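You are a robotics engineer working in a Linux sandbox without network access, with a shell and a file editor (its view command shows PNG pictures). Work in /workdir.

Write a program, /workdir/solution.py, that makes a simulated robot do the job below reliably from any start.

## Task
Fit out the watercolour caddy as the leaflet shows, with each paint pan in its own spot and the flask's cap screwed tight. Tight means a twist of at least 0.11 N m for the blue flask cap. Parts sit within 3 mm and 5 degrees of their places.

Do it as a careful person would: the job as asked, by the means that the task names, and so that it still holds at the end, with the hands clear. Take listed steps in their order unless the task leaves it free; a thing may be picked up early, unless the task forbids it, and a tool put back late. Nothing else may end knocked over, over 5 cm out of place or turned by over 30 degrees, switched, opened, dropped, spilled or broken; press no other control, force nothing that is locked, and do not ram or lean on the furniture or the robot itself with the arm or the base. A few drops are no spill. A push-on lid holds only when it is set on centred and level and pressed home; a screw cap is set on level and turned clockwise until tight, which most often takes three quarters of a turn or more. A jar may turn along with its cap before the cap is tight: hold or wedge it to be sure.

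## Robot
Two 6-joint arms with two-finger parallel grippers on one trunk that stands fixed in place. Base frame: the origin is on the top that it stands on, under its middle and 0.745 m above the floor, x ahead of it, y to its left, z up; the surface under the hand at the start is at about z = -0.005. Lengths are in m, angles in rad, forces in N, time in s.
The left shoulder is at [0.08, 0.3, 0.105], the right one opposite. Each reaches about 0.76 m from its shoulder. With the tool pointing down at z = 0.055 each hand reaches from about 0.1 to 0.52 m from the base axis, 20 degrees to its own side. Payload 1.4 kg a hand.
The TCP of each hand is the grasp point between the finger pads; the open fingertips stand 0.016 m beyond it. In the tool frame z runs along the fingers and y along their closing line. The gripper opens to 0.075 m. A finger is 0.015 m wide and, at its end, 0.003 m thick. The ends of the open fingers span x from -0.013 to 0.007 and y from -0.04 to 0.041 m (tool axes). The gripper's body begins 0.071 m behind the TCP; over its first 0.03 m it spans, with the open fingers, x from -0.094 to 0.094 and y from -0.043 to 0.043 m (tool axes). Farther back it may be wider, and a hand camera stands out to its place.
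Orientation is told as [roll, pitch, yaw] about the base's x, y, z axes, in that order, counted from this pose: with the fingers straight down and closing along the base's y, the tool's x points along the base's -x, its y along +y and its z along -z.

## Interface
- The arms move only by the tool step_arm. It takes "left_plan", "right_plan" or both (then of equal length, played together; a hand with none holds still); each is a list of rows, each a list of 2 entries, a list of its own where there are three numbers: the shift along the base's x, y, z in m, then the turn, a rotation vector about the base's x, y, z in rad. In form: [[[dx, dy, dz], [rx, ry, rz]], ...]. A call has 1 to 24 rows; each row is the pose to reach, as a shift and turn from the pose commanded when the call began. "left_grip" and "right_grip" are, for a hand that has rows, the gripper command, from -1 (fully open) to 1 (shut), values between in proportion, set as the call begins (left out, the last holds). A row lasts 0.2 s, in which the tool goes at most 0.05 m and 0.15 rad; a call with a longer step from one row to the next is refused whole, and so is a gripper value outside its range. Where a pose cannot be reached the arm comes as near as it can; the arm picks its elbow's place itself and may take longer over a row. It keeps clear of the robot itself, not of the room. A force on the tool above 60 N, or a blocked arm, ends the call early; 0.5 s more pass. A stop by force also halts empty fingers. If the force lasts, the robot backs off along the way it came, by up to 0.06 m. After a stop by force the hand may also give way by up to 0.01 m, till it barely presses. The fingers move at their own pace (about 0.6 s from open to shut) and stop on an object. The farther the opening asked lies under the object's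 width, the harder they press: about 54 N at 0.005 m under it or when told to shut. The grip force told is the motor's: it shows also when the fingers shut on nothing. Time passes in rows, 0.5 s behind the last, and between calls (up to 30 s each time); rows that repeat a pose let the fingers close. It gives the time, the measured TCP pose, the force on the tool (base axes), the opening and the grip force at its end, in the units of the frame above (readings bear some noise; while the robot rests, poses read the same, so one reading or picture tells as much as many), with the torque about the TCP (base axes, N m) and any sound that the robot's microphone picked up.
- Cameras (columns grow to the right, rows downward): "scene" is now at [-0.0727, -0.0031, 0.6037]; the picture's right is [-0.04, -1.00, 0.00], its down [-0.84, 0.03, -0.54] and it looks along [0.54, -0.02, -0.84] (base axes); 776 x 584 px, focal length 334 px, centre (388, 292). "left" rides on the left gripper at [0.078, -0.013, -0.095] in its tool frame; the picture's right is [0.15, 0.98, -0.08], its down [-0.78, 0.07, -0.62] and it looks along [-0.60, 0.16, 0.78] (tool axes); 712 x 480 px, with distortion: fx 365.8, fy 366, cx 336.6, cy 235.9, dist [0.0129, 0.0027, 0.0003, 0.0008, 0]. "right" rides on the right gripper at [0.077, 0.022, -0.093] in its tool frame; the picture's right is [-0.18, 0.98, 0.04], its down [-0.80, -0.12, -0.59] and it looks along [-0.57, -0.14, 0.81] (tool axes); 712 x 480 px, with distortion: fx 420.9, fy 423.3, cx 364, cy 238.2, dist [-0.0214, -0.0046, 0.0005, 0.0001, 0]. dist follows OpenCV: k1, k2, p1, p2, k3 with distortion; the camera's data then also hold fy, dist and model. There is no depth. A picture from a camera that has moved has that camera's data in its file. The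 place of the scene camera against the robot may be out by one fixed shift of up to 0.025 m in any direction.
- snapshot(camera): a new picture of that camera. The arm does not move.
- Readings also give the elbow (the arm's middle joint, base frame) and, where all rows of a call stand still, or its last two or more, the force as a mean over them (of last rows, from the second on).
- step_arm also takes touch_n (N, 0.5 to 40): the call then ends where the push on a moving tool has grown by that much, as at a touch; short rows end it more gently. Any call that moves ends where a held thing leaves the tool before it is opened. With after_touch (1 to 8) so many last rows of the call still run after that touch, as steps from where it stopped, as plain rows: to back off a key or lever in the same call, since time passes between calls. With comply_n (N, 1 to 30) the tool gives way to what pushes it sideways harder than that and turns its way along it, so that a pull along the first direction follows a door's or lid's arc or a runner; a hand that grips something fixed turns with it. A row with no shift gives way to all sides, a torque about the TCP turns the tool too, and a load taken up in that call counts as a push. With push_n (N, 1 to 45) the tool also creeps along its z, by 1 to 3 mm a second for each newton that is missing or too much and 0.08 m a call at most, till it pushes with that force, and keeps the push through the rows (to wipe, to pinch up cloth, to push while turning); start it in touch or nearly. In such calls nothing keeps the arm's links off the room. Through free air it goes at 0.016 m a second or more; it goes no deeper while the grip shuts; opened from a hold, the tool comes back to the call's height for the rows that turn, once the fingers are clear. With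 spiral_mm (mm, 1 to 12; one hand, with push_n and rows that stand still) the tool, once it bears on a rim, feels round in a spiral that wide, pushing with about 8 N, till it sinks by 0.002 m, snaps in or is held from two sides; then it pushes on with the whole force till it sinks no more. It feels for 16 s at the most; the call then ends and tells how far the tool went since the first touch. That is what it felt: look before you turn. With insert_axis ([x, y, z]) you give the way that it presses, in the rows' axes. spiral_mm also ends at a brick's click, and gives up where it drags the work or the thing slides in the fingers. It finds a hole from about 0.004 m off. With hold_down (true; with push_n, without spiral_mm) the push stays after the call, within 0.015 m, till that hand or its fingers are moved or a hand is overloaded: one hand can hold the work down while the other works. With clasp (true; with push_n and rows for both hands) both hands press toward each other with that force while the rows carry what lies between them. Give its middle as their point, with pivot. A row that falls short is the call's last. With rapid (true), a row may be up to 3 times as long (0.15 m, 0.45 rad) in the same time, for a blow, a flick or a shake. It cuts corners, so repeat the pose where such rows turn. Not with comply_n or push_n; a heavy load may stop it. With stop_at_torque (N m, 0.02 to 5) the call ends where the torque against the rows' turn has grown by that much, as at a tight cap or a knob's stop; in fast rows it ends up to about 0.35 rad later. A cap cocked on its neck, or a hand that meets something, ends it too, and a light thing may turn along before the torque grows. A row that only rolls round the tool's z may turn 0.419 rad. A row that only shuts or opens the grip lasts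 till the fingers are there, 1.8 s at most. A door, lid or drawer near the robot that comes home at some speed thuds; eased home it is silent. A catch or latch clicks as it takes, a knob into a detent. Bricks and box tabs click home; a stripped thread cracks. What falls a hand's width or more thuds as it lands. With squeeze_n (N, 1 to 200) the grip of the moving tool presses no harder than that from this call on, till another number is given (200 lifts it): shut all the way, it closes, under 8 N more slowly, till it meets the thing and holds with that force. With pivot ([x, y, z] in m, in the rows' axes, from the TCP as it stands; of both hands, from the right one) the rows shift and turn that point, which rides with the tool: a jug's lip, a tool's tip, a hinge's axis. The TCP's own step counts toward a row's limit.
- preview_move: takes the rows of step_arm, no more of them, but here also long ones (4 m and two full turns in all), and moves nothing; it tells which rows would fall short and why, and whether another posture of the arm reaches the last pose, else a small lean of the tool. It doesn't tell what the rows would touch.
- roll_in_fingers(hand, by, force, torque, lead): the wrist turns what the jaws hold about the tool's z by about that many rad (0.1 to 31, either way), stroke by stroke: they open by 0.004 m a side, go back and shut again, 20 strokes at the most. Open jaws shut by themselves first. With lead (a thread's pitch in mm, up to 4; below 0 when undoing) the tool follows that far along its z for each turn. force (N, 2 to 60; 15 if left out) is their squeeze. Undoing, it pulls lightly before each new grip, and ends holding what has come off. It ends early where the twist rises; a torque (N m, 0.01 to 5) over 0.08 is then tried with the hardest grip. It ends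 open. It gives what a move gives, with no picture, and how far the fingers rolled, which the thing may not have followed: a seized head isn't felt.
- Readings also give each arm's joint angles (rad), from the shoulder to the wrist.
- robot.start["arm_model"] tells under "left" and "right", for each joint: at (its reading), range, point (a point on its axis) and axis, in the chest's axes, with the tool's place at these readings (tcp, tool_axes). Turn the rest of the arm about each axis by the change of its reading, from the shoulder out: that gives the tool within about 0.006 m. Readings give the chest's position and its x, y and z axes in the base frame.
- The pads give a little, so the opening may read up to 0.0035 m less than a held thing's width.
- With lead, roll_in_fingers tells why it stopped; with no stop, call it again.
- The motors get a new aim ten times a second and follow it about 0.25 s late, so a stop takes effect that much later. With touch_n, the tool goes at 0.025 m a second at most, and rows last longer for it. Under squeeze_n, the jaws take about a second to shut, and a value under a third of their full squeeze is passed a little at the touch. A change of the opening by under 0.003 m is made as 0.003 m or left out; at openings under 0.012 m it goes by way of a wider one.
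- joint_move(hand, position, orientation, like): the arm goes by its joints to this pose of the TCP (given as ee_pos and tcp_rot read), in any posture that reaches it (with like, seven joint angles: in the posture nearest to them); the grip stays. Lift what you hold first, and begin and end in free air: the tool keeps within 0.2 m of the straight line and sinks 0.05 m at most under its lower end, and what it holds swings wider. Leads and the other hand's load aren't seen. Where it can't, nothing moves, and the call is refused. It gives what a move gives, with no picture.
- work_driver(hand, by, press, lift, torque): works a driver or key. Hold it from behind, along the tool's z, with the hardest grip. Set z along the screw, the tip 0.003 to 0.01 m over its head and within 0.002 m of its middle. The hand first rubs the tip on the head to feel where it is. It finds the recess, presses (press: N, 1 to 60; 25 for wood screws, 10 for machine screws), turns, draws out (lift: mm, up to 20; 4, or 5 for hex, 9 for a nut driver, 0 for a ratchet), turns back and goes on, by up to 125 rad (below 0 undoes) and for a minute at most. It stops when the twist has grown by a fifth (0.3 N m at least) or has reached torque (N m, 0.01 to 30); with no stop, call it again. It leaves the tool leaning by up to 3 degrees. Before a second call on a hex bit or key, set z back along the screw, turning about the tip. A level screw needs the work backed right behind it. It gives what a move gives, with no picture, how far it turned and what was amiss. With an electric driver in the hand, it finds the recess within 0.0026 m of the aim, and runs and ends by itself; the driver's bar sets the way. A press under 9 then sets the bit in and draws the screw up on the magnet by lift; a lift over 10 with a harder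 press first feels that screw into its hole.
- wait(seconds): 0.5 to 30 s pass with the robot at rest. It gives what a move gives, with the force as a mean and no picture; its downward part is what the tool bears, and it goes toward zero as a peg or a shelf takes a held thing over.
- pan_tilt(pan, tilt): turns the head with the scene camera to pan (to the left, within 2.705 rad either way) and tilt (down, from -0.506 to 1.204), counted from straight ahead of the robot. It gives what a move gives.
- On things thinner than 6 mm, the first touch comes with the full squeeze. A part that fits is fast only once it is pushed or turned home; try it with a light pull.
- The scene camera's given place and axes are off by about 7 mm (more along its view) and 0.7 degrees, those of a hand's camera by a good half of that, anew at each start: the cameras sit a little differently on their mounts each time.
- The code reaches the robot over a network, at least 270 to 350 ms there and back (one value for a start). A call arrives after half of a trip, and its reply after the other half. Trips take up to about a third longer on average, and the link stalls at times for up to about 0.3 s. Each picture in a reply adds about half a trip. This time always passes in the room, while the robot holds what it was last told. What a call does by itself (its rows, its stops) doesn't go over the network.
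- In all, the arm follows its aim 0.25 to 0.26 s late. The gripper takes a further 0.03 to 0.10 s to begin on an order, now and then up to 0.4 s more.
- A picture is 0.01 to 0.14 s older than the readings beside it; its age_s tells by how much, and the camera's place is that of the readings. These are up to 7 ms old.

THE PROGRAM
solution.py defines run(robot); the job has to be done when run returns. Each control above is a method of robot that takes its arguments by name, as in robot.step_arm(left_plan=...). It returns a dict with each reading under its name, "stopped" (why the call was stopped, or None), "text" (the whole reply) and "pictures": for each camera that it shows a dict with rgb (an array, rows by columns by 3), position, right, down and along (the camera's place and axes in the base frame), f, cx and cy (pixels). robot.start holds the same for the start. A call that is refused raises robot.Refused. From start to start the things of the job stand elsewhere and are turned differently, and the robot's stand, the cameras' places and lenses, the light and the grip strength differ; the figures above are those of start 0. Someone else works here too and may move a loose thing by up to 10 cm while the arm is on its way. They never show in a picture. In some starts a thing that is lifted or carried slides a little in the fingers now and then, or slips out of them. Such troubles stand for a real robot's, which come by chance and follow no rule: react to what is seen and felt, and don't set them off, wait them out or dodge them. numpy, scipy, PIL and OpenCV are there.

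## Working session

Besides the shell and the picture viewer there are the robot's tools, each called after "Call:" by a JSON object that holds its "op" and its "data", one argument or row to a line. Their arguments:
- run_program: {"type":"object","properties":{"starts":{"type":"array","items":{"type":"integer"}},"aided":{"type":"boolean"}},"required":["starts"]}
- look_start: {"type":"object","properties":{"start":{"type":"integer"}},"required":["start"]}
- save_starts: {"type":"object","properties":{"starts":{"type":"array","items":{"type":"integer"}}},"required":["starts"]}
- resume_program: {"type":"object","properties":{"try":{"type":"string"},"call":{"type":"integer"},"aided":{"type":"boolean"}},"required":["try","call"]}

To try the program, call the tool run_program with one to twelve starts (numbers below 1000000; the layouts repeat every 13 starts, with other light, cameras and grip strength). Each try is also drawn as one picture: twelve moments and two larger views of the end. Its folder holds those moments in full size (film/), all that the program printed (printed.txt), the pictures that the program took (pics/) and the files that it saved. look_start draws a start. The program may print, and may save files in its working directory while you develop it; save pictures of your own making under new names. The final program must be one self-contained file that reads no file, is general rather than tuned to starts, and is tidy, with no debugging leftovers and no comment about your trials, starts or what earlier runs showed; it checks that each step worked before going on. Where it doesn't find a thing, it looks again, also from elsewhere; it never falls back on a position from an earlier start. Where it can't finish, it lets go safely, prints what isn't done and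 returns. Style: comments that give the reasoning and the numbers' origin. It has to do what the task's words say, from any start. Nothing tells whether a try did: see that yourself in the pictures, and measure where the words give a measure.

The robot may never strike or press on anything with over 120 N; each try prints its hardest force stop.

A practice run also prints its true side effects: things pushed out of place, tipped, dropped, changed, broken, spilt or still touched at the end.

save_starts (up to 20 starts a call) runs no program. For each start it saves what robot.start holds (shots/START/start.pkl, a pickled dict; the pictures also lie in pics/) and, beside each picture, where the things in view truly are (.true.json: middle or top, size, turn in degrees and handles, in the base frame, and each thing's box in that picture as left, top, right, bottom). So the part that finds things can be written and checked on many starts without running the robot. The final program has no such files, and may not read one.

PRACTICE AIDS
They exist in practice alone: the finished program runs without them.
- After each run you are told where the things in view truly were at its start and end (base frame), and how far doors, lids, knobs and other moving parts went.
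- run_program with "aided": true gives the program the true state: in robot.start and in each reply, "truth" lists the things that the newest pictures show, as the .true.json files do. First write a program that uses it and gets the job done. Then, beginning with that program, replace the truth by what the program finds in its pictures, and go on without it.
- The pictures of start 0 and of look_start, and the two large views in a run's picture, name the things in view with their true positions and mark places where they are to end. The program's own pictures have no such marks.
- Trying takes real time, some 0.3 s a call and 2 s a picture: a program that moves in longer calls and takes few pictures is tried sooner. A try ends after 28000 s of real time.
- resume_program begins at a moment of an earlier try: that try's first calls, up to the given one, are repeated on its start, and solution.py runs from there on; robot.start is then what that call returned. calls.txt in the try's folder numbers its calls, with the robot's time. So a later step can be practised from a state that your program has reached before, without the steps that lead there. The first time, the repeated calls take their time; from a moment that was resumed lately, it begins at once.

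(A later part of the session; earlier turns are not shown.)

```bash
cd /workdir; ls runs/031_start97; grep -v "^\[[0-9]*\] *\(move\|settle\)" runs/031_start97/notes.txt | cut -c1-220 | sed -n 1,140p
```

```text
calls.txt
film
film.png
notes.txt
pics
printed.txt
solution.py
store.pkl
[1] play left 16 True [-5.9  1.1  3.   3.1  0.  -4. ] [-2.  -0.5 -0.7 -6.1  3.4  1.9] [-1.  -0.8 -0.4] w 74.9
[2] play right 17 True [ 0.5 -3.   4.8  0.4  7.4 -4. ] [-1.8  0.5 -0.4 -1.8  7.4  4.6] [-0.4  0.5  0. ] w 74.9
[4] caddy in scene [0.636 0.264 0.267 0.209 0.95 ] 0.887 1.0
[5] play left 17 True [-1.3 -6.2  1.2 -0.6  2.5  5.6] [-0.2  0.5  0.8 -2.3 -5.7  7.4] [0.6 0.5 0.6] w 74.9
[7] play left 11 True [-1.3 -0.8 -0.3  0.9 -3.7 -7.3] [-0.4  0.1  0.3 -2.3  3.6 -5.6] [1.3 0.2 0.2] w 74.9
[9] play left 18 True [ 1.4  5.3 -5.3 -3.   0.6 -4.2] [ 1.8 -0.3 -0.3  0.4 -3.7 -5.5] [-1.  -0.5  0.4] w 74.9
[11] play left 11 True [-1.4 -3.6  2.9 -1.4 -0.9 -1.8] [-0.3  0.4 -0.1 -1.1 -1.4 -0.5] [ 0.8  0.2 -0.8] w 74.9
[13] play left 14 True [ 0.7  8.5 -2.1  0.3 -6.   0.6] [ 0.3 -1.2 -0.8 -5.   7.3 -2.2] [ 1.1 -0.1  0.9] w 74.9
[15] play left 11 True [-3.6 -1.2 -1.  -2.3 -2.7 -1.4] [ 0.7  0.   0.3 -4.3 -2.4  2. ] [-0.2  0.4 -1.4] w 74.9
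[17] play left 9 True [-5.8  3.8 -4.8  3.6 -4.1 -9.5] [ 0.4  0.9  0.5 -0.3  3.3 -4.4] [-0.7  0.6 -0.9] w 74.9
[19] play left 11 True [ 5.7  3.4  0.1 -2.7  4.2  6.7] [ 0.6 -0.8 -0.8  4.8  2.6  0.2] [ 0.5 -0.1  0.4] w 74.9
[21] play left 13 True [-2.4 -5.2  5.2  1.4 -1.8 -1.6] [-1.8  0.4 -0.  -1.8  1.8  0.9] [0.1 0.4 0.2] w 74.9
[23] play left 11 True [ 3.6 -0.3 -0.6 -4.2  4.1  2.6] [ 1.   0.3  0.5  4.7 -2.8 -0. ] [ 0.2 -1.1 -0.7] w 74.9
[24] mount left [ 2.6  4.1 -5.1 -2.7  1.3 -0.8] 0.975
[24] sight left 0.943 0.549 [ -2. -25.   0. -37. -15.  -2.]
[24] sight left 0.849 0.936 [ -7. -26.  -9. -51.  -5.  15.]
[24] sight left 0.934 0.772 [ -3. -20.  -6. -29. -28.   7.]
[24] sight left 0.45 0.821 [ -2. -22.  -8. -52. -62.  -4.]
[24] sight left 0.878 0.737 [ -2. -21.  -0. -30. -24.  -0.]
[24] sight left 0.909 0.743 [ -2. -28.  -6. -47. -21.  10.]
[24] sight left 0.946 0.668 [ -0. -21.  -1. -25. -27.  -1.]
[24] sight left 0.509 0.737 [ -3.  -3.  -3. -49. -15.   0.]
[24] sight left 0.433 0.686 [ -5.  -6.  -5. -36.  17.   8.]
[24] sight left 0.637 0.823 [  2.  -8.   1. -17. -35.   1.]
[24] calib [0.6 0.9 0.7 0.6 1.  0.9] [array([ 15.,  14.,  -1.,   7., -10.,   8.,  40.,  29.,  -3.,  -0.,  14.,  24.,  70.,  19.,  -0.,   0.,  -1.,  -0.])]
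[24] sight left 0.943 0.549 [-0.  0.  0. -2.  5.  2.]
[24] sight left 0.847 0.936 [-0. -1. -1. -7.  2.  3.]
[24] sight left 0.934 0.772 [-1.  0.  0.  1.  4. -4.]
[24] sight left 0.861 0.805 [ 0. -1.  1. -8.  2.  1.]
[24] sight left 0.878 0.737 [-1. -0.  0.  2.  3. -1.]
[24] sight left 0.909 0.743 [ 1. -1. -0. -6. -7.  2.]
[24] sight left 0.946 0.668 [-0.  1. -1.  7.  1. -1.]
[24] sight left 0.932 0.746 [-1.  3. -2. 16. -0. -4.]
[24] sight left 0.868 0.653 [-1.  3. -1.  9. -4. -3.]
[24] sight left 0.864 0.821 [ 0.  3. -2. 13.  2.  3.]
[24] calib [0.7 1.3 0.8 1.2 0.6 1.2 0.7 1.3 0.8 1.3] [array([ 15.,  13.,  -5.,   3., -14.,   4.,  49.,  26.,  -7.,  -0.,  16.,  20.,  70.,  21.,  -0.,  -1.,  -0.,  -1.])]
[26] play left 26 True [ 2.5  4.1 -0.4  0.4  0.4 -1. ] [ 0.4 -0.1 -0.7 -3.3  2.3 -3.5] [-0.9 -0.6  0.1] w 74.9
[28] play right 27 True [-6.5 -8.  -1.9  2.8 -4.8 -6.4] [ 0.8 -1.1  2.4  7.4 -2.4  1.3] [-0.4  0.1 -0.7] w 74.9
[30] play right 13 True [-2.3 -8.4 12.4 -2.5 -0.2 -0.8] [ 0.  -2.3  0.2 -1.2  0.7 -1.5] [ 0.2 -1.9 -1.6] w 74.9
[32] play right 14 True [-0.3  3.2  1.1  5.2  2.2  2.8] [ 0.  -1.5 -1.3 -9.   0.1 -2.9] [-0.6 -2.2 -1. ] w 74.9
[34] play right 11 True [ 0.2  3.6 -3.9  0.5  2.   1.5] [ 0.6  0.6  0.1 -1.3 -1.1 -1.7] [ 0.2 -0.1  0.5] w 74.9
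[36] play right 14 True [ 0.6 -1.4  8.5 -9.2  3.1 -1.8] [ 0.4 -0.  -1.5  0.9 -3.9  1.2] [-0.2  1.4 -0.5] w 74.9
[38] play right 12 True [-0.4  7.1 -6.1  0.4 -1.  -1.4] [ 0.9  1.1 -1.  -0.3  1.3  1.1] [ 0.8  0.  -0.3] w 74.9
[40] play right 10 True [ 4.4 -3.5 -4.3  2.8  5.3  3.1] [-0.2  0.5  1.9  2.  -5.8 -0.3] [ 0.4 -0.1  0.7] w 74.9
[42] play right 12 True [-0.4 -1.3  2.8  1.4  0.4 -4.3] [-0.2 -1.2 -0.  -2.9  1.8  3.8] [-0.2 -0.7  0.1] w 74.9
[44] play right 13 True [ 2.   2.7 -0.2  0.9  1.2  1.5] [-0.7  0.2 -1.1 -3.7  1.1  0.5] [-0.1 -1.2 -1. ] w 74.9
[46] play right 11 True [ 1.2 -1.1 -0.2 -1.4  3.   6.6] [ 0.3  0.6  0.5  3.4 -2.5 -5.7] [-0.8  0.4  0. ] w 74.9
[47] mount right [-0.5  0.4 -7.1  3.9  0.8  2.8] 0.977
[47] sight right 0.751 0.912 [ -4.  -0.   4.  26.  20. -16.]
[47] sight right 0.928 0.299 [ -4.  -2.   1.  31.  12. -27.]
[47] sight right 0.873 0.608 [ -6.  -3.   1.  39.  14. -26.]
[47] sight right 0.842 0.825 [ -7.  -0.   5.  30.  15. -18.]
[47] sight right 0.831 0.92 [ -6.  -4.   1.  29.  26. -19.]
[47] sight right 0.891 0.586 [ -3.   1.   3.  35.  11. -17.]
[47] sight right 0.797 0.527 [ -6.  -3.   6.  27.  27. -12.]
[47] sight right 0.591 0.058 [ -4.   5. -52. -19.  41.  -7.]
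[47] sight right 0.894 0.159 [ -7.  -3.   5.  40.  20. -18.]
[47] sight right 0.835 0.186 [ -2.  -1.  -1.  29.  18. -20.]
[47] calib [1.1 0.5 0.8 0.8 0.5 0.9 1.  1.3 1.1] [array([  8.,  15.,  -4.,   5.,   4., -11.,  32.,  26., -19.,   0.,  25.,  18.,  76.,  33.,  -0.,  -1.,   1.,  -1.])]
[47] sight right 0.751 0.912 [ 3. -3.  0. -4. -0. -6.]
[47] sight right 0.928 0.299 [ 0.  1.  0.  4. -4. -1.]
[47] sight right 0.876 0.606 [ 0.  0.  2.  6. -1.  0.]
[47] sight right 0.842 0.825 [-0. -1.  1.  1. -3. -1.]
[47] sight right 0.831 0.92 [ 1. -0.  0. -1.  2. -4.]
[47] sight right 0.891 0.586 [-0.  1. -1.  3.  0.  5.]
[47] sight right 0.797 0.527 [-3. -2.  1. -5.  9.  3.]
[47] sight right 0.0 0.011 [0. 0. 0. 0. 0. 0.]
[47] sight right 0.894 0.159 [-3.  1.  1.  9. 11.  8.]
[47] sight right 0.835 0.186 [ 4.  1. -4. -3. -2. -4.]
[47] calib [1.1 0.5 0.9 0.8 0.5 0.9 1.  1.3 1. ] [array([  8.,  15.,  -4.,   6.,   4., -11.,  32.,  26., -19.,   0.,  25.,  18.,  75.,  32.,   0.,  -1.,   1.,  -1.])]
[48] play right 24 True [2.5 1.1 0.8 1.3 0.  6. ] [ 0.5  0.8 -0.3  2.5  1.7 -3.5] [ 0.3  0.2 -0.7] w 74.9
[50] caddy in scene [0.632 0.264 0.267 0.209 0.95 ] 0.884 1.0
[50] calib [0.7 1.3 0.8 1.2 0.5 1.2 0.7 1.3 0.8 1.3 1.1 0.6 0.9 0.8 0.5 0.9 1.  1.3 1.1] [array([ 16.,  12.,  -5.,   3., -17.,   8.,  49.,  26.,  -7.,  -0.,  16.,  14.,  70.,  21.,   0.,  -1.,  -0.,  -1.]), array([  8., 
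[50] CHECKPOINT calib cpu 9 t 109
[53] play left 16 True [-1.  -0.5  2.5  3.1  2.4  0.1] [-1.4 -0.4 -0.  -1.2  5.5  0.7] [1.4 0.1 0.5] w 74.9
[55] play left 13 True [ 1.  -1.4  3.1  2.8 -3.1  2. ] [-0.6 -1.5 -0.5 -4.9  1.2  1.2] [-0.2 -0.5 -0.8] w 74.9
[57] play left 23 True [ 1.5  2.  -3.  -2.4  4.5  0.2] [ 0.8  1.1  0.2  5.6 -0.  -1.1] [-0.1  0.5  0.9] w 74.9
[59] play left 14 True [ 0.7 11.2 -8.9  1.3  3.3  4.3] [ 0.8  2.1 -0.3 -1.3  3.3  4.1] [0.3 0.5 0.5] w 74.9
[61] play left 15 True [-3.1  0.2  2.8  6.1 -4.8  1. ] [-1.9 -0.8 -0.9 -7.2  7.   3. ] [-0.4  0.1 -0.1] w 74.9
[63] play left 13 True [-1.9 -2.4  0.6 -0.9  4.1 -1.2] [ 0.4  1.3  0.6  3.4 -3.7  1.7] [ 1.7 -0.2  0.1] w 74.9
[65] play left 16 True [-2.2  1.6 -2.8  7.1 -2.3 -2.7] [-0.   1.3 -0.   4.8  4.5 -0.9] [ 0.4  0.8 -0.9] w 74.9
[67] play left 14 True [-0.2  3.4  0.5  2.3  3.2 -6.3] [ 0.2  1.  -1.2  8.6  0.2 -5.8] [-0.2  0.   0.4] w 74.9
[69] play left 12 True [  2.1  -8.6   5.5 -10.1   1.    0.7] [  0.4  -1.1   1.6  -8.3 -10.4  -1.4] [-0.5 -1.1  0.1] w 74.9
[71] play left 22 True [ -5.    9.5 -12.1  -1.   -4.2  -2.7] [ 3.1 -0.6 -0.9 -4.7 -0.2  1.2] [ 0.9 -1.4  1.2] w 74.9
[73] play left 15 True [-3.7  4.3 -4.   5.6 -2.2  0.4] [ 0.6  1.1 -0.7  2.7  5.6  3.6] [ 1.1  0.  -0.3] w 74.9
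[75] play left 11 True [ 0.8 -1.7  8.  -6.4  2.9 -4.6] [ 0.1  0.3 -1.4  2.6 -2.9 -4.6] [ 1.8 -0.8 -0.4] w 74.9
[77] play left 11 True [-5.8  3.3 -7.9  3.9 -3.2 -0. ] [ 1.6  0.5  1.1 -3.   1.1  5. ] [-0.7 -0.8  0.6] w 74.9
[79] play left 13 True [-3.   0.6  2.2  1.1 -2.3 -1.4] [-0.4  0.8 -0.7 -0.7  4.1  1.6] [-0.7  0.5 -0.9] w 74.9
[81] play left 11 True [ 2.6  2.8 -1.8 -0.1  4.7 -2.1] [ 0.6 -0.  -0.4  4.7 -0.1 -4.5] [ 1.6 -0.6  1. ] w 74.9
[83] play left 22 True [ 1.7  4.  -8.3  0.6 -0.9  1.4] [ 1.9 -0.6  0.7 -0.8 -3.7 -0.3] [0.7 0.4 0.2] w 74.9
[85] play left 20 True [-0.6  4.1 -0.8  5.1  0.7 -1.9] [-0.8 -0.5 -0.5 -6.   5.3 -1.4] [ 0.7 -0.8 -0.3] w 74.9
[87] play left 11 True [-2.1  6.7 -9.4  3.2 -2.6 -1.4] [ 0.8  1.2 -0.  -2.3 -1.2  0.6] [1.2 1.1 0.4] w 74.9
[90] play left 42 True [-6.5 -3.9  3.8  7.  -3.   1.9] [1.  3.4 0.4 5.6 4.3 8.5] [-1.  -0.6  0.9] w 74.9
[93] play left 39 True [ 2.5 -5.8  5.3  1.5  2.  -4. ] [-0.9 -1.5  0.1 -0.1  2.1 -6.6] [-0.7 -0.8  0. ] w 74.9
[94] play right 15 True [-4.   2.2  1.8  0.3 -5.8  5.5] [-0.5 -0.1 -1.2  8.   2.3 -7.6] [-1.2  0.4  0.1] w 74.9
[96] play right 14 True [-4.1  4.  -6.1  5.1 -3.6  3.2] [ 0.1 -0.4  0.5  4.4  1.9 -7.1] [-1.4 -0.9 -0.8] w 74.9
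[98] play right 11 True [-6.8  0.  -0.6 -4.1 -5.1 -2.1] [ 0.9 -1.   0.3  2.6 -6.3 -3.6] [-0.2 -0.1 -0.4] w 74.9
[100] play right 14 True [ 1.   3.6  0.2 -0.4 -2.8  2.8] [ 0.4  0.9 -1.4  4.6  2.2 -1. ] [ 1.5 -0.2  0.6] w 74.9
[102] play right 15 True [-6.6 -1.9  2.2 -4.6 -2.4 -5.2] [ 1.3 -1.8  0.1  2.6 -4.7 -1.1] [-0.9 -0.8 -0.1] w 74.9
[104] play right 13 True [ 3.   0.8 -0.2  0.2 -3.7 -0.7] [-0.6  1.1 -0.2  2.6  2.8  3. ] [-0.6  0.5 -0.6] w 74.9
[106] play right 21 True [ 2.6 -1.4  5.  -2.   3.4 -3.1] [-0.8 -0.2 -0.9 -4.5  0.2  4.8] [ 0.6 -0.2 -0.3] w 74.9
[108] play right 15 True [ 4.   3.8 -1.7  3.1  0.8  0.4] [-0.8  1.1 -0.9 -2.9  4.1  3.6] [ 0.6 -0.1 -0.8] w 74.9
[110] play right 12 True [ 4.3 -7.1  3.3 -3.7  2.5  0.6] [-0.   1.1  1.6 -2.1 -7.7  3.7] [1.2 1.2 1. ] w 74.9
[112] play right 11 True [-2.3 -0.6 -3.2  4.  -2.2 -2. ] [-0.3 -0.6  1.   2.   1.3 -0.3] [-1.1 -0.7 -0.8] w 74.9
[114] play right 13 True [ 2.4  2.2 -8.3  5.8  3.6  5.6] [ 0.5  0.5  1.1 -3.4  0.6 -3.3] [ 2.3 -1.9  1.7] w 74.9
[116] play right 11 True [-2.9  7.6 -9.1 -4.2 -4.5 -1.2] [ 2.3 -1.7 -0.8  1.6 -6.6 -0.8] [ 2.  -0.9  1. ] w 74.9
[118] play right 16 True [-0.5 -4.6  5.9  4.  -0.3 -3.1] [-2.1  1.2  0.3  2.9  3.5  2.5] [ 0.   0.2 -0.6] w 74.9
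[121] play right 36 True [ 0.   3.  -3.3  8.4 -5.4 -1.8] [-1.   1.1 -0.1  6.3  6.7  1.8] [-0.5  0.5  0.2] w 74.9
[123] play right 12 True [  3.3   8.  -15.   10.1   1.9   2.5] [ 1.   0.7  0.6 -0.2  4.3  0.9] [ 0.1  0.1 -0.6] w 74.9
[124] guess flask 0.95 [1.006 0.932 0.914 0.844 0.35  0.339] free TAKEN [  86.9 -444.1    1. ] 18
[124] guess cap 0.95 [0.953 0.95  0.947 0.944 0.925 0.924] free TAKEN [  16.7 -432.9    0.2] -9
[124] guess dish 0.932 [0.941 0.931 0.923 0.903 0.882 0.831] free TAKEN [ -43.3 -500.9   -1.4] 170
[124] guess rack 0.926 [0.94  0.929 0.908 0.899 0.887 0.822] free TAKEN [ 133.5 -346.     3. ] 7
[124] guess pan 0.894 [0.921 0.915 0.847 0.838 0.816 0.783] free TAKEN [ -22.1 -328.1   -1. ] 16
[124] guess eraser 0.886 [0.908 0.882 0.869 0.846 0.758 0.756] free TAKEN [  50.1 -491.9   -0.8] 172
[124] guess pan 0.881 [0.911 0.867 0.865 0.849 0.845 0.738] free TAKEN [ -20.9 -280.7    0.7] 140
[124] guess pan 0.875 [0.934 0.894 0.798 0.777 0.752 0.751] free TAKEN [ 34.4 185.1   0. ] 42
[124] guess pan 0.873 [0.892 0.882 0.844 0.723 0.712 0.696] free TAKEN [-27.2 203.8  -0. ] 118
[124] guess pan 0.869 [0.913 0.868 0.826 0.805 0.652 0.627] free TAKEN [  30.7 -352.6   -1.3] 169
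[124] guess pan 0.867 [0.905 0.857 0.838 0.759 0.72  0.708] free TAKEN [ 11.  229.2   0.1] 106
[124] guess pan 0.86 [0.89  0.873 0.818 0.798 0.78  0.742] free TAKEN [  32.3 -304.6    0.3] 86
[124] guess pan 0.856 [0.91  0.835 0.823 0.797 0.739 0.693] free TAKEN [-50.5 255.4   0.2] 19
[124] guess pan 0.849 [0.894 0.832 0.82  0.784 0.769 0.76 ] free TAKEN [  73.3 -270.7    0.6] 12
[124] guess cup 0.826 [0.832 0.826 0.82  0.785 0.755 0.749] free TAKEN [ 150.7 -464.3   -0.6] -5
[124] guess pan 0.81 [0.866 0.806 0.759 0.751 0.745 0.673] free TAKEN [ 75.9 226.1  -0.1] 85
[124] guess rack 0.806 [0.912 0.853 0.652 0.597 0.178] free TAKEN [153.1  16.2  -0.5] 17
[124] guess pan 0.785 [0.794 0.791 0.771 0.628 0.594 0.497] free TAKEN [  82.7 -318.3    0.2] 157
[124] guess pan 0.781 [0.795 0.784 0.765 0.746 0.724 0.71 ] free TAKEN [ 86.3 172.7  -0.4] 99
[124] guess flask 0.669 [0.709 0.682 0.614 0.354 0.301 0.297] free  [ 132.5 -256.5   -1. ] 9
[124] guess flask 0.621 [0.751 0.68  0.431 0.297 0.297 0.274] free  [ 134.8 -238.4    1. ] 7
[124] guess cap 0.606 [0.744 0.572 0.501 0.429 0.424 0.34 ] free  [  18.7 -411.2   -0.1] -4
[124] guess pan 0.567 [0.581 0.561 0.559 0.539 0.521 0.511] free  [ 170.  -522.1    0.1] 103
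[124] guess flask 0.563 [0.641 0.556 0.491 0.371 0.365 0.295] free  [ 130.2 -247.1   -0.1] 8
[124] guess flask 0.532 [0.551 0.529 0.517 0.479 0.452 0.322] free  [ 105.4 -287.7    0.5] 7
[124] guess flask 0.529 [0.652 0.476 0.46  0.384 0.328 0.309] free  [  95.7 -396.7   -0.9] 7
[124] guess pan 0.525 [0.589 0.503 0.481 0.406 0.396 0.043] free  [  13.3 -783.8   -0.3] 131
[124] guess pan 0.513 [0.528 0.527 0.483 0.458 0.457 0.455] free  [ 178.1 -513.8    0.3] 102
[124] guess flask 0.512 [0.547 0.543 0.447 0.293 0.182 0.181] free  [  68.  -552.1   -0.1] 13
[124] guess pan 0.512 [0.565 0.498 0.474 0.444 0.358 0.342] free  [  36.6 -328.7    0.4] -8
[124] guess flask 0.511 [0.706 0.425 0.401 0.346 0.31  0.284] free  [ 136.1 -223.2   -0.3] 13
```

```bash
cd /workdir; awk -F'[][]' '$2>=124' runs/031_start97/notes.txt | grep -v " play \| guess " | cut -c1-200 | head -70; cat src/c_view.py | sed -n 60,205p
```

```text
[199] CHECKPOINT survey cpu 97 t 459
[199] ROUTE far rack left True 0.398 0.767 (1, 0, 0)
[201] track rack 0.903 1.0 [-0.4 -4.   1.5 -0.9 -2.6 -6.3] z 1.0
[201] COLOUR rack None
[207] grip left w 36.6 [ 0.2 -0.1 -0.6] [-0.02 -0.02 -0.03]
[207] stray rack [ 0.1 -0.   1.3  0.   4.4  0. ] gap 0.006 cost 0.399 dw -0.6
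[209] held rack 0.816 0.851 [ 0.8  0.2 -0.2 -1.4  2.9 -1.4]
[209] caddy 0.893 165 [ 0.6  0.5 -0.3  2.8 -4.5  2.7]
[211] held rack 0.852 0.848 [-0.1 -0.   0.3  2.5 -2.4  0.7]
[211] caddy 0.865 167 [-0.  -0.4 -0.4  5.9 -6.9 -8.6]
[211] STAGE far rack left (1, 0, 0) (1, 1) look [-5.1 -5.6 11.2] ('TRUE', array([-4.4, -5.9, 11. ]), 5) [ 0.2  0.  -1.3]
[212] STAGE far rack left (1, 0, 0) (1, 1) touch [-5.2 -5.2  2.6]  [0.  0.5 2.8]
[212] FELT -0.41
[213] STAGE far rack left (1, 0, 0) (1, 1) drag [ 0.5  1.8 -0.9]  [-0.6 -3.  -0.2]
[214] STAGE far rack left (1, 0, 0) (1, 1) press [-0.6  0.7 -0.2]  [0.2 0.3 1.9]
[214] PRESSED far rack (1, 1) [ 0.6 -0.7 -0.1 -0.2  0.5  0.5] [0.2 0.3 1.9]
[216] grip left w 45.5 [-0.8  0.3  0. ] [-0.01 -0.01  0.  ]
[219] grip left w 74.6 [-0.8 -0.4  0.4] [ 0.01 -0.01 -0.01]
[220] caddy 0.955 205 [ 0.6 -0.3 -1.1 -0.2 -6.2  3.2]
[220] SEATED far rack 0.878 0.973 off 0.891 [ 0.3  0.2  0.7  1.2 -0.6 -1. ] ('TRUE', array([ 0.1,  0.2, -0. ]), 0)
[220] CHECKPOINT far rack cpu 98 t 513
[220] ROUTE near rack right False 1.109 0.706 (1, 0, 0)
[224] track rack 0.953 0.689 [-3.4 19.5 -6.  21.6 -4.3 -4.5] z -3.0
[224] TROUBLE the rack is not where it was
[224] CHECKPOINT trouble cpu 99 t 527
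[226] grip right w 74.9 [-1.  -1.1 -0.5] [ 0.02  0.   -0.01]
[238] ROUTE near rack right False 1.355 1.28 (1, -0.25, 0)
[241] track rack 0.824 0.944 [  2.9 -27.7  -5.7  13.7  -8.7  -8.3] z -2.8
[241] TROUBLE the rack is not where it was
[241] CHECKPOINT trouble cpu 104 t 580
[243] grip right w 74.9 [-0.4 -0.1  0.5] [0.   0.02 0.  ]
[337] ROUTE near rack right False 1.443 1.233 (1, 0.25, 0)
[340] track rack 0.399 0.669 [ -2.2 -15.   -2.1  31.8  -5.2 -25.9] z 2.2
[340] TROUBLE the rack is not where it was
[340] CHECKPOINT trouble cpu 177 t 834
[342] grip right w 74.9 [-2.  -0.7 -0.5] [ 0.01  0.04 -0.02]
[434] ROUTE near rack right False 2.111 2.706 (1, 0, 0)
[436] track rack 0.523 0.73 [-3.2  9.1 -0.8 -8.9  4.1  7.6] z 3.5
[436] COLOUR rack None
[441] grip right w 0.0 [0.7 0.1 0.7] [-0.04  0.02  0.  ]
[441] TROUBLE the fingers did not close on the rack
[441] CHECKPOINT trouble cpu 247 t 1083
[443] grip right w 5.9 [-0.4 -0.5 -1. ] [0.02 0.   0.  ]
[539] ROUTE near rack right False 2.379 3.28 (1, -0.25, 0)
[541] track rack 0.9 0.837 [-1.5 -0.8 -4.9 23.   7.9  3.4] z -1.9
[541] COLOUR rack None
[541] track flask 0.76 0.133 [ 0.4  4.  -0.1 -0.1 -0.3 22.5] z -1.6
[548] TROUBLE the fingers did not get to their place beside the rack
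[548] CHECKPOINT trouble cpu 322 t 1342
[550] grip right w 55.8 [-0.7 -0.5 -0.8] [0.01 0.02 0.01]
        if margin:
            cv2.polylines(self.valid, [hull], True, 0, 2 * margin)


class Trace:
    """The samples of an edge model that show in a view, with their pixels and normals."""

    def __init__(self, view, edges, pose, blockers=()):
        seen = moved(edges, inverse(view.pose) @ pose)
        points = seen[:, :3]
        front1, front2 = (seen[:, 6:9] * points).sum(1) < 0, (seen[:, 9:12] * points).sum(1) < 0
        facing = np.where(seen[:, 15] > 0, front1 != front2, front1 | front2)
        self.possible = max(1, facing.sum())
        keep = np.flatnonzero(facing & (points[:, 2] > 0.02) & view.shows(view.pixels(points)))
        for solid in blockers:
            keep = keep[~solid.hides(view.pose[:3, 3], carry(pose, edges[keep, :3]))]
        seen, points = seen[keep], points[keep]
        self.index, self.points, self.pixels = keep, edges[keep, :3], view.pixels(points)
        tangent = view.pixels(points + 1e-4 * seen[:, 3:6]) - self.pixels
        self.tangent = tangent / (np.linalg.norm(tangent, axis=1, keepdims=True) + 1e-12)
        self.normal = self.tangent[:, ::-1] * [-1, 1]
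        self.signed = np.abs(seen[:, 12:15]).sum(1) > 0
        darkward = view.pixels(points + 1e-4 * seen[:, 12:15]) - self.pixels
        self.normal[(darkward * self.normal).sum(1) < 0] *= -1

    def snap(self, view, reach):
        """Offset (pixels) and contrast of the likeliest picture edge within reach of each sample."""
        across = np.arange(-int(np.ceil(reach)) - 2, int(np.ceil(reach)) + 3)
        along = np.array([-2.25, -0.75, 0.75, 2.25])
        grid = (self.pixels[:, None, None] + along[:, None, None] * self.tangent[:, None, None]
                + across[:, None] * self.normal[:, None, None])
        profile = view.colours(grid).mean(1)
        slope = (profile[:, 2:] - profile[:, :-2]) / (profile.mean((1, 2), keepdims=True) + 25)
        response = np.where(self.signed[:, None], -slope.mean(2), np.sqrt((slope ** 2).mean(2)))
        before, here, after = response[:, :-2], response[:, 1:-1], response[:, 2:]
        merit = (((here >= before) & (here > after)) * np.sqrt(np.maximum(here, 0))
                 * np.exp(-(across[2:-2] / reach) ** 2))
        best = np.arange(len(merit)), merit.argmax(1)
        fine = 0.5 * (before - after)[best] / np.minimum((before - 2 * here + after)[best], -1e-9)
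        found = merit[best] > 0
        return np.where(found, across[2:-2][best[1]] + fine, 0), np.where(found, here[best], 0)


class Fit:
    """The pose at which an edge model lies best on a view, starting from an expected pose.

    `prior` is the expected pose's information matrix, in the model's axes. The result holds the
    pose, the share of the visible samples that met an edge (`quality`), the share of the model
    that is visible (`seen`), and what the picture alone tells about the pose (`information`).
    """

    def __init__(self, view, edges, expected, prior, blockers=(), start=None, reaches=(6, 4, 2.5, 2)):
        self.pose = expected if start is None else start
        self.quality, self.seen, self.count, self.information = 0.0, 0.0, 0, np.zeros((6, 6))
        to_camera = inverse(view.pose)
        for reach in reaches:
            self.trace = trace = Trace(view, edges, self.pose, blockers)
            self.count, self.seen = len(trace.index), len(trace.index) / trace.possible
            if self.count < 6:
                self.quality = 0.0
                return
            offset, contrast = trace.snap(view, reach)
            targets = trace.pixels + offset[:, None] * trace.normal
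            # An edge of 4 % contrast, just above the grain, counts half.
            clear = contrast ** 2 / (contrast ** 2 + 0.04 ** 2)
            for _ in range(2):
                in_camera = to_camera @ self.pose
                points = carry(in_camera, trace.points)
                miss = ((targets - view.pixels(points)) * trace.normal).sum(1)
                gain = trace.normal * view.focal / points[:, 2:]
                push = np.c_[gain, -(gain * points[:, :2]).sum(1) / points[:, 2]] @ in_camera[:3, :3]
                jacobian = np.c_[push, np.cross(trace.points, push)]
                weighted = jacobian.T * (clear / (1 + (miss / (0.3 * reach)) ** 2))
                self.information = weighted @ jacobian
                drift = untwist(inverse(expected) @ self.pose)
                step = np.linalg.solve(self.information + prior, weighted @ miss - prior @ drift)
                self.pose = self.pose @ twist(step)
            self.miss, self.clear = miss - jacobian @ step, clear
            self.quality = float((clear * (np.abs(self.miss) < 1.0)).mean())


def likeliest(view, edges, poses, blur, count=1):
    """Those of the given poses at which most of a model's edges lie along the picture's edges."""
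    field = orientation_field(view.image, view.valid, blur)
    edges = edges[::len(edges) // 150 + 1]
    scores = []
    for batch in np.array_split(inverse(view.pose) @ poses, len(poses) // 500 + 1):
        rotations = batch[:, :3, :3].transpose(0, 2, 1)
        points = edges[:, :3] @ rotations + batch[:, None, :3, 3]
        pixels = view.pixels(points)
        tangent = view.pixels(points + 1e-3 * edges[:, 3:6] @ rotations) - pixels
        wanted = -doubled(tangent / (np.linalg.norm(tangent, axis=2, keepdims=True) + 1e-12))
        scores.append((cv2.remap(field, pixels.astype(np.float32), None, cv2.INTER_NEAREST) * wanted).sum((1, 2)))
    return [poses[i] for i in np.argsort(-np.concatenate(scores))[:count]]


def offsets(shifts, turns):
    """All combinations of these shifts (mm) along and turns (degrees) about x, y and z, as poses."""
    return np.array([twist(step) for step in grid(*shifts, *turns) * np.repeat((MM, DEG), 3)])


def search(view, edges, expected, prior, blockers, around):
    """The best fit from the expected pose and from the likeliest of the offsets around it."""
    starts, visible = [expected], edges[Trace(view, edges, expected, blockers).index]
    if len(visible) > 5:
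        starts += likeliest(view, visible, expected @ around, 1.5, 3)
    fits = [Fit(view, edges, expected, prior, blockers, start) for start in starts]
    # Another start has to do clearly better than the expected one.
    return max(fits, key=lambda fit: fit.quality + 0.04 * (fit is fits[0]))


class Plan:
    """A view resampled as a map of the level plane at a given height."""

    def __init__(self, view, centre, half, height, cell):
        self.cell, self.height = cell, height
        self.corner = np.asarray(centre)[:2] - half
        xs, ys = (np.arange(0, 2 * h, cell) for h in np.ones(2) * half)
        grid = np.stack(np.broadcast_arrays(self.corner[0] + xs, self.corner[1] + ys[:, None], height), -1)
        pixels = view.project(grid)
        self.image, self.valid = view.colours(pixels), view.shows(pixels).astype(np.float32)
        self.field = cv2.split(orientation_field(self.image, self.valid, 1.0))

    def match(self, edges, yaws, count, apart, within=1.0):
        """The best places (score, x, y, yaw) for a model's level edges, `within` of the map's middle."""
        radius = int(np.abs(edges[:, :2]).max() * 1.42 / self.cell) + 2
        best, best_yaw = np.full(self.valid.shape, -1.0), np.zeros(self.valid.shape)
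        for yaw in yaws:
            turned = moved(edges, upright(NOWHERE, yaw))
            column, row = np.rint(turned[:, :2] / self.cell).astype(int).T + radius
            score = 0
            for channel, wanted in zip(self.field, doubled(np.c_[-turned[:, 4], turned[:, 3]]).T):
                kernel = np.zeros((2 * radius + 1,) * 2, np.float32)
                np.add.at(kernel, (row, column), wanted / len(edges))
                score = score + cv2.filter2D(channel, -1, kernel, borderType=cv2.BORDER_CONSTANT)
            best_yaw[score > best] = yaw
            best = np.maximum(best, score)
        rows, columns = np.indices(best.shape)
        best[np.hypot(rows - best.shape[0] / 2, columns - best.shape[1] / 2) * self.cell > within] = -1
        places = []
        for _ in range(count):
            row, column = np.unravel_index(best.argmax(), best.shape)
            places.append((best[row, column], *(self.corner + self.cell * np.array([column, row])),
                           best_yaw[row, column]))
            cv2.circle(best, (int(column), int(row)), int(apart / self.cell), -1.0, -1)
        return places
```

```bash
cd /workdir; cat src/f_calib.py; cat dev/t44.py; sed -n 1,125p src/a_geom.py
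```

```text
# ---------------------------------------------------------------- calibration

def spot_caddy(view):
    """Pose and size of the caddy in a picture of the scene camera, or None."""
    plan = Plan(view, (0.33, 0.0), np.array([0.33, 0.6]), DECK * MM, 3 * MM)
    places = [plan.match(scaled(CADDY_EDGES, size * MM), np.arange(-42, 43, 3) * DEG, 1, 0)[0] + (size,)
              for size in np.arange(0.9, 1.13, 0.05)]
    _, x, y, yaw, size = max(places)
    fit = Fit(view, scaled(CADDY_EDGES, size * MM), upright((x, y, 0), yaw), trust((10, 10, 5), (0.7, 0.7, 3)),
              reaches=(3, 2, 2))
    note('caddy in scene', np.round(max(places), 3), fit.quality, fit.seen)  #dbg
    return (upright(fit.pose[:3, 3] * (1, 1, 0), yaw_of(fit.pose)), size) if fit.quality > 0.3 else None


# Roll, lean, sideways lean, height and greatest reach of the calibration views. They differ enough
# for each joint's error to show by itself; the fingers stay above the tallest part.
STANCES = [(0.2, 0.5, 0.0, 0.15, 0.27), (0.7, 0.1, 0.2, 0.11, 0.42), (1.6, -0.2, 0.0, 0.12, 0.45),
           (1.5, 0.25, -0.25, 0.11, 0.32), (0.4, 0.3, -0.2, 0.11, 0.45), (0.0, 0.1, 0.2, 0.13, 0.36),
           (-0.5, 0.3, 0.2, 0.11, 0.27), (-0.9, 0.0, -0.2, 0.11, 0.42), (-1.6, -0.2, 0.0, 0.12, 0.45),
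           (-1.5, 0.25, 0.25, 0.13, 0.34)]


def calibration_postures(arm, caddy):
    """For each stance, the joint angles from which most of the caddy shows."""
    marks = carry(caddy, CADDY_EDGES[::5, :3] * MM)
    postures = []
    for roll, lean, side, height, reach in STANCES:
        choices = []
        for radius, bearing in grid(np.arange(reach, 0.17, -0.03), arm.bearing(caddy[:3, 3]) + np.arange(-0.6, 0.61, 0.1)):
            position = arm.base() + turn(Z * bearing) @ (radius, 0, height)
            q = arm.solve(pointing(position, bearing + roll, lean, side))
            if q is not None and -0.16 < carry(inverse(caddy), position)[0] < 0.09:
                choices.append((arm.would_see(q, marks).mean() + radius, q))
        if choices:
            postures.append(max(choices, key=lambda choice: choice[0])[1])
    return postures


def find_mount(arm, views):
    """Where the camera sits on the hand. In the mean of the views only the fingers stay sharp."""
    mean = copy(views[0])
    mean.image, mean.pose = sum(view.image for view in views) / len(views), arm.mount
    edges = finger_edges(arm.opening)
    # The mount is told to about 4 mm and 0.3 degrees.
    shifts = grid(np.arange(-12, 12.1), np.arange(-12, 12.1), np.arange(-12, 12.1, 3)) @ arm.mount[:3, :3].T
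    start = likeliest(mean, edges, np.array([frame(shift * MM) for shift in shifts]), 2.0)[0]
    fit = Fit(mean, edges, np.eye(4), trust(5, 0.25), start=start, reaches=(6, 5, 4, 3, 2, 2))
    note('mount', arm.side, (untwist(fit.pose) * 1e3).round(1), fit.quality)  #dbg
    if fit.quality < 0.6:
        raise Trouble(f'the {arm.side} camera does not show the fingers')
    return inverse(fit.pose) @ arm.mount


def find_caddy(view, edges, expected, blockers=()):
    """Fit the caddy in a hand's view that may be aimed wrongly by up to 10 degrees."""
    swings = grid(np.arange(-10, 10.1, 0.8), np.arange(-10, 10.1, 0.8), np.arange(-6, 6.1, 2)) * DEG
    in_camera = inverse(view.pose) @ expected
    poses = np.array([view.pose @ frame(rotation=turn(swing)) @ in_camera for swing in swings])
    fits = [Fit(view, edges, expected, trust(30, 6), blockers, start, (10, 8, 5, 3, 2, 2))
            for start in likeliest(view, edges, poses, 3.0, 4)]
    return max(fits, key=lambda fit: fit.quality * fit.count)


def fit_errors(sightings, caddy):
    """Set the arms' errors from sightings (arm, angles, fit, camera pose) of the caddy.

    Returns by what factor the caddy is larger than fitted (and so was farther away), and how many
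    standard deviations each sighting is off.
    """
    arms = list(dict.fromkeys(sighting[0] for sighting in sightings))
    rows = []
    for arm, q, fit, camera in sightings:
        seen = inverse(camera) @ fit.pose
        # Beside the fit's own error, the arm's model leaves 0.6 mm and 0.2 degrees at the tool.
        in_tool = arm.mount @ seen
        spread = np.array([untwist(inverse(in_tool) @ twist(step) @ in_tool)
                           for step in np.diag([0.6 * MM] * 3 + [0.2 * DEG] * 3)])
        covariance = spread.T @ spread + 2 * np.linalg.inv(fit.information + trust(30, 6))
        rows.append((arm, q, seen, np.linalg.inv(np.linalg.cholesky(covariance))))

    def misses(unknowns):
        for arm, own in zip(arms, unknowns[1:].reshape(len(arms), -1)):
            arm.errors = TYPICAL_ERRORS + own * ERROR_SPREAD
        growth = 1 + 0.05 * unknowns[0]
        return np.array([weight @ untwist(inverse(frame(seen[:3, 3] * growth, seen[:3, :3]))
                                          @ inverse(arm.tool(q) @ arm.mount) @ caddy)
                         for arm, q, seen, weight in rows])

    unknowns, trusted = np.zeros(1 + len(arms) * len(ERROR_SPREAD)), np.ones((len(rows), 1))
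    for _ in range(3):
        unknowns = least_squares(lambda u: np.r_[(misses(u) * trusted).ravel(), u], unknowns, max_nfev=3).x
        wrong = np.sqrt((misses(unknowns) ** 2).mean(1, keepdims=True))
        trusted = 1 / (1 + (wrong / 3) ** 2)
    note('calib', wrong.ravel().round(1), [(arm.errors * 1e3).round(0) for arm in arms])  #dbg
    return 1 + 0.05 * unknowns[0], wrong.ravel()


def sight_caddy(arm, caddy, size):
    """Look at the caddy from all stances and return the good sightings.

    A first round finds it by a wide search wherever that is unmistakable; with the errors that
    follow from those, the second round knows where to expect it in every picture.
    """
    arm.errors, views = TYPICAL_ERRORS, []
    for q in calibration_postures(arm, caddy):
        with suppress(Trouble):  # a picture from where the arm got to serves as well
            arm.move([q])
        views.append((arm.q, arm.snapshot()))
    arm.mount = find_mount(arm, [view for _, view in views])
    edges, growth = scaled(CADDY_EDGES, size * MM), 1.0
    for first_round in (True, False):
        sightings = []
        for q, view in views:
            view.pose = arm.tool(q) @ arm.mount
            hide_hand(view, arm.tool(q), arm.opening)
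            expected = frame(view.pose[:3, 3] + (caddy[:3, 3] - view.pose[:3, 3]) / growth, caddy[:3, :3])
            fit = (find_caddy(view, edges, expected) if first_round
                   else Fit(view, edges, expected, trust(30, 6), reaches=(10, 8, 5, 3, 2, 2)))
            note('sight', arm.side, fit.quality, fit.seen, (difference(expected, fit.pose) * 1e3).round(0))  #dbg
            if fit.quality > 0.65 and fit.seen > 0.15:
                sightings.append((arm, q, fit, view.pose))
        if len(sightings) < (1 if first_round else 5):
            raise Trouble(f'the {arm.side} camera did not see the caddy well enough')
        growth = fit_errors(sightings, caddy)[0]
    return sightings
from u import *
import re
KN={'rack':'rack','paint pan':'pan','eraser':'eraser','dish':'dish'}
for d in sys.argv[1:]:
    d='/workdir/runs/'+d; its=items(d); job=revive([it for it in its if it[1]=='check' and it[2]=='survey'][0][3],None); m=job.map
    out={'left':[],'right':[]}; W=None
    for it in its:
        if it[1]!='view' or not it[7]: continue
        if W is None:
            c=[t for t in job.truth0 or it[7] if 'caddy' in t['name']]
            if not c: continue
            c=c[0]; z0=c['foot_top_z'][0]; size=c['size'][0]/.28; W=m.board@inverse(upright((*c['centre'][:2],z0),np.radians(c['yaw']+90)))
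        if not it[3].startswith('take'): continue
        v=mkview(it); zs=[]
        for t in it[7]:
            k=[b for a,b in KN.items() if a in t['name']]
            if not k or t['foot_top_z'][0]>z0+.002: continue
            k=m.kinds[k[0]]; P=W@upright((*t['centre'][:2],z0),np.radians(t['yaw']+90))
            if np.linalg.norm((P-v.tool)[:2,3])>.09: continue
            f=max((search(v,k.edges,Q,trust((8,8,8),(.7,.7,3)),(),NEARBY) for Q in (P,)),key=lambda f:f.quality)
            if f.quality>.75 and f.seen>.65: zs.append(f.pose[2,3]*1e3)
        if zs: out[it[2]].append(np.mean(zs))
    print(d[-2:],int(d[-2:])%13,'size %.3f/%.3f'%(m.unit*1e3,size),'L',np.round(out['left'],0).astype(int),'R',np.round(out['right'],0).astype(int),'map z',np.round(np.percentile([t.pose[2,3]*1e3 for t in m.things if t.name!='brush'],[0,50,100]),1),flush=True)
"""Fit out the watercolour caddy as its leaflet shows.

Everything is located by fitting edge models to pictures. First each arm looks at the caddy from
ten sides, which tells its joints' errors and the size of things. Then the hand cameras search the
board. Each part is taken after a close look, measured in the fingers together with its seat, led
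in by touch and checked by eye; what only the other arm can set goes by way of a free place on the
board. After any mishap the hand is emptied, the part is searched for and the step is tried again.
"""
from collections import namedtuple
from contextlib import suppress
from copy import copy
from functools import lru_cache
from itertools import count, cycle, product

import cv2
import numpy as np
from scipy.optimize import least_squares, linear_sum_assignment

MM = 0.001
DEG = np.pi / 180
X, Y, Z = np.eye(3)


class Trouble(Exception):
    """A step did not go as planned; the message says how."""


# ---------------------------------------------------------------- poses (4 x 4 matrices)

def turn(vector):
    return cv2.Rodrigues(np.asarray(vector, float))[0]


def frame(position=(0, 0, 0), rotation=None):
    pose = np.eye(4)
    pose[:3, 3] = position
    if rotation is not None:
        pose[:3, :3] = rotation
    return pose


def upright(position, yaw=0.0):
    return frame(position, turn(Z * yaw))


def inverse(pose):
    return frame(-pose[:3, :3].T @ pose[:3, 3], pose[:3, :3].T)


def carry(pose, points):
    return np.asarray(points) @ pose[:3, :3].T + pose[:3, 3]


def twist(six):
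    return frame(six[:3], turn(six[3:]))


def untwist(pose):
    return np.concatenate([pose[:3, 3], cv2.Rodrigues(pose[:3, :3])[0].ravel()])


def difference(a, b):
    """Shift and turn, in the outer frame's axes, that take pose a to pose b."""
    return untwist(frame(b[:3, 3] - a[:3, 3], b[:3, :3] @ a[:3, :3].T))


def nudged(pose, shift=(0, 0, 0), rotation=(0, 0, 0)):
    """The pose shifted, and turned about its own origin, in the outer frame's axes."""
    return frame(pose[:3, 3] + shift, turn(rotation) @ pose[:3, :3])


def blend(a, b, part):
    step = difference(a, b) * part
    return nudged(a, step[:3], step[3:])


def yaw_of(pose):
    return np.arctan2(pose[1, 0] - pose[0, 1], pose[0, 0] + pose[1, 1])


def wrapped(angle, period=2 * np.pi):
    return (angle + period / 2) % period - period / 2


def from_axes(position, axes):
    """Pose from rounded axes, made orthogonal again."""
    u, _, vt = np.linalg.svd(np.array(axes, float).T)
    return frame(position, u @ vt)


def trust(shift_mm, turn_deg):
    """Information matrix of a pose known to these standard deviations (one, or one per axis)."""
    return np.diag(np.r_[np.ones(3) * shift_mm * MM, np.ones(3) * turn_deg * DEG] ** -2.0)


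def grid(*axes):
    return np.stack(np.meshgrid(*axes, indexing='ij'), -1).reshape(-1, len(axes))


class Solid:
    """A box or cylinder that stands on its pose's origin."""

    def __init__(self, pose, size, round_=False):
        self.pose, self.size, self.radius = pose, size, size[0] / 2 * round_

    def top(self):
        return self.pose[2, 3] + self.size[2]

    def distance(self, points):
        """How far the points are from it, below zero inside. What lies under it counts as inside."""
        local = (points - self.pose[:3, 3]) @ self.pose[:3, :3]
        beyond = np.abs(local[:, :2]) - self.size[:2] / 2 + self.radius
        beside = np.linalg.norm(beyond.clip(0), axis=1) + beyond.max(1).clip(None, 0) - self.radius
        return np.maximum(beside, local[:, 2] - self.size[2])

    def hides(self, eye, points):
        origin = (eye - self.pose[:3, 3]) @ self.pose[:3, :3]
        rays = (points - eye) @ self.pose[:3, :3] + 1e-12
        a, b = (self.size * (-0.5, -0.5, 0) - origin) / rays, (self.size * (0.5, 0.5, 1) - origin) / rays
        enter, leave = np.minimum(a, b).max(1), np.maximum(a, b).min(1)
        return (enter < leave) & (enter < 0.995) & (leave > 0)


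def clearance(points, solids):
    return min((solid.distance(points).min() for solid in solids), default=np.inf)
```

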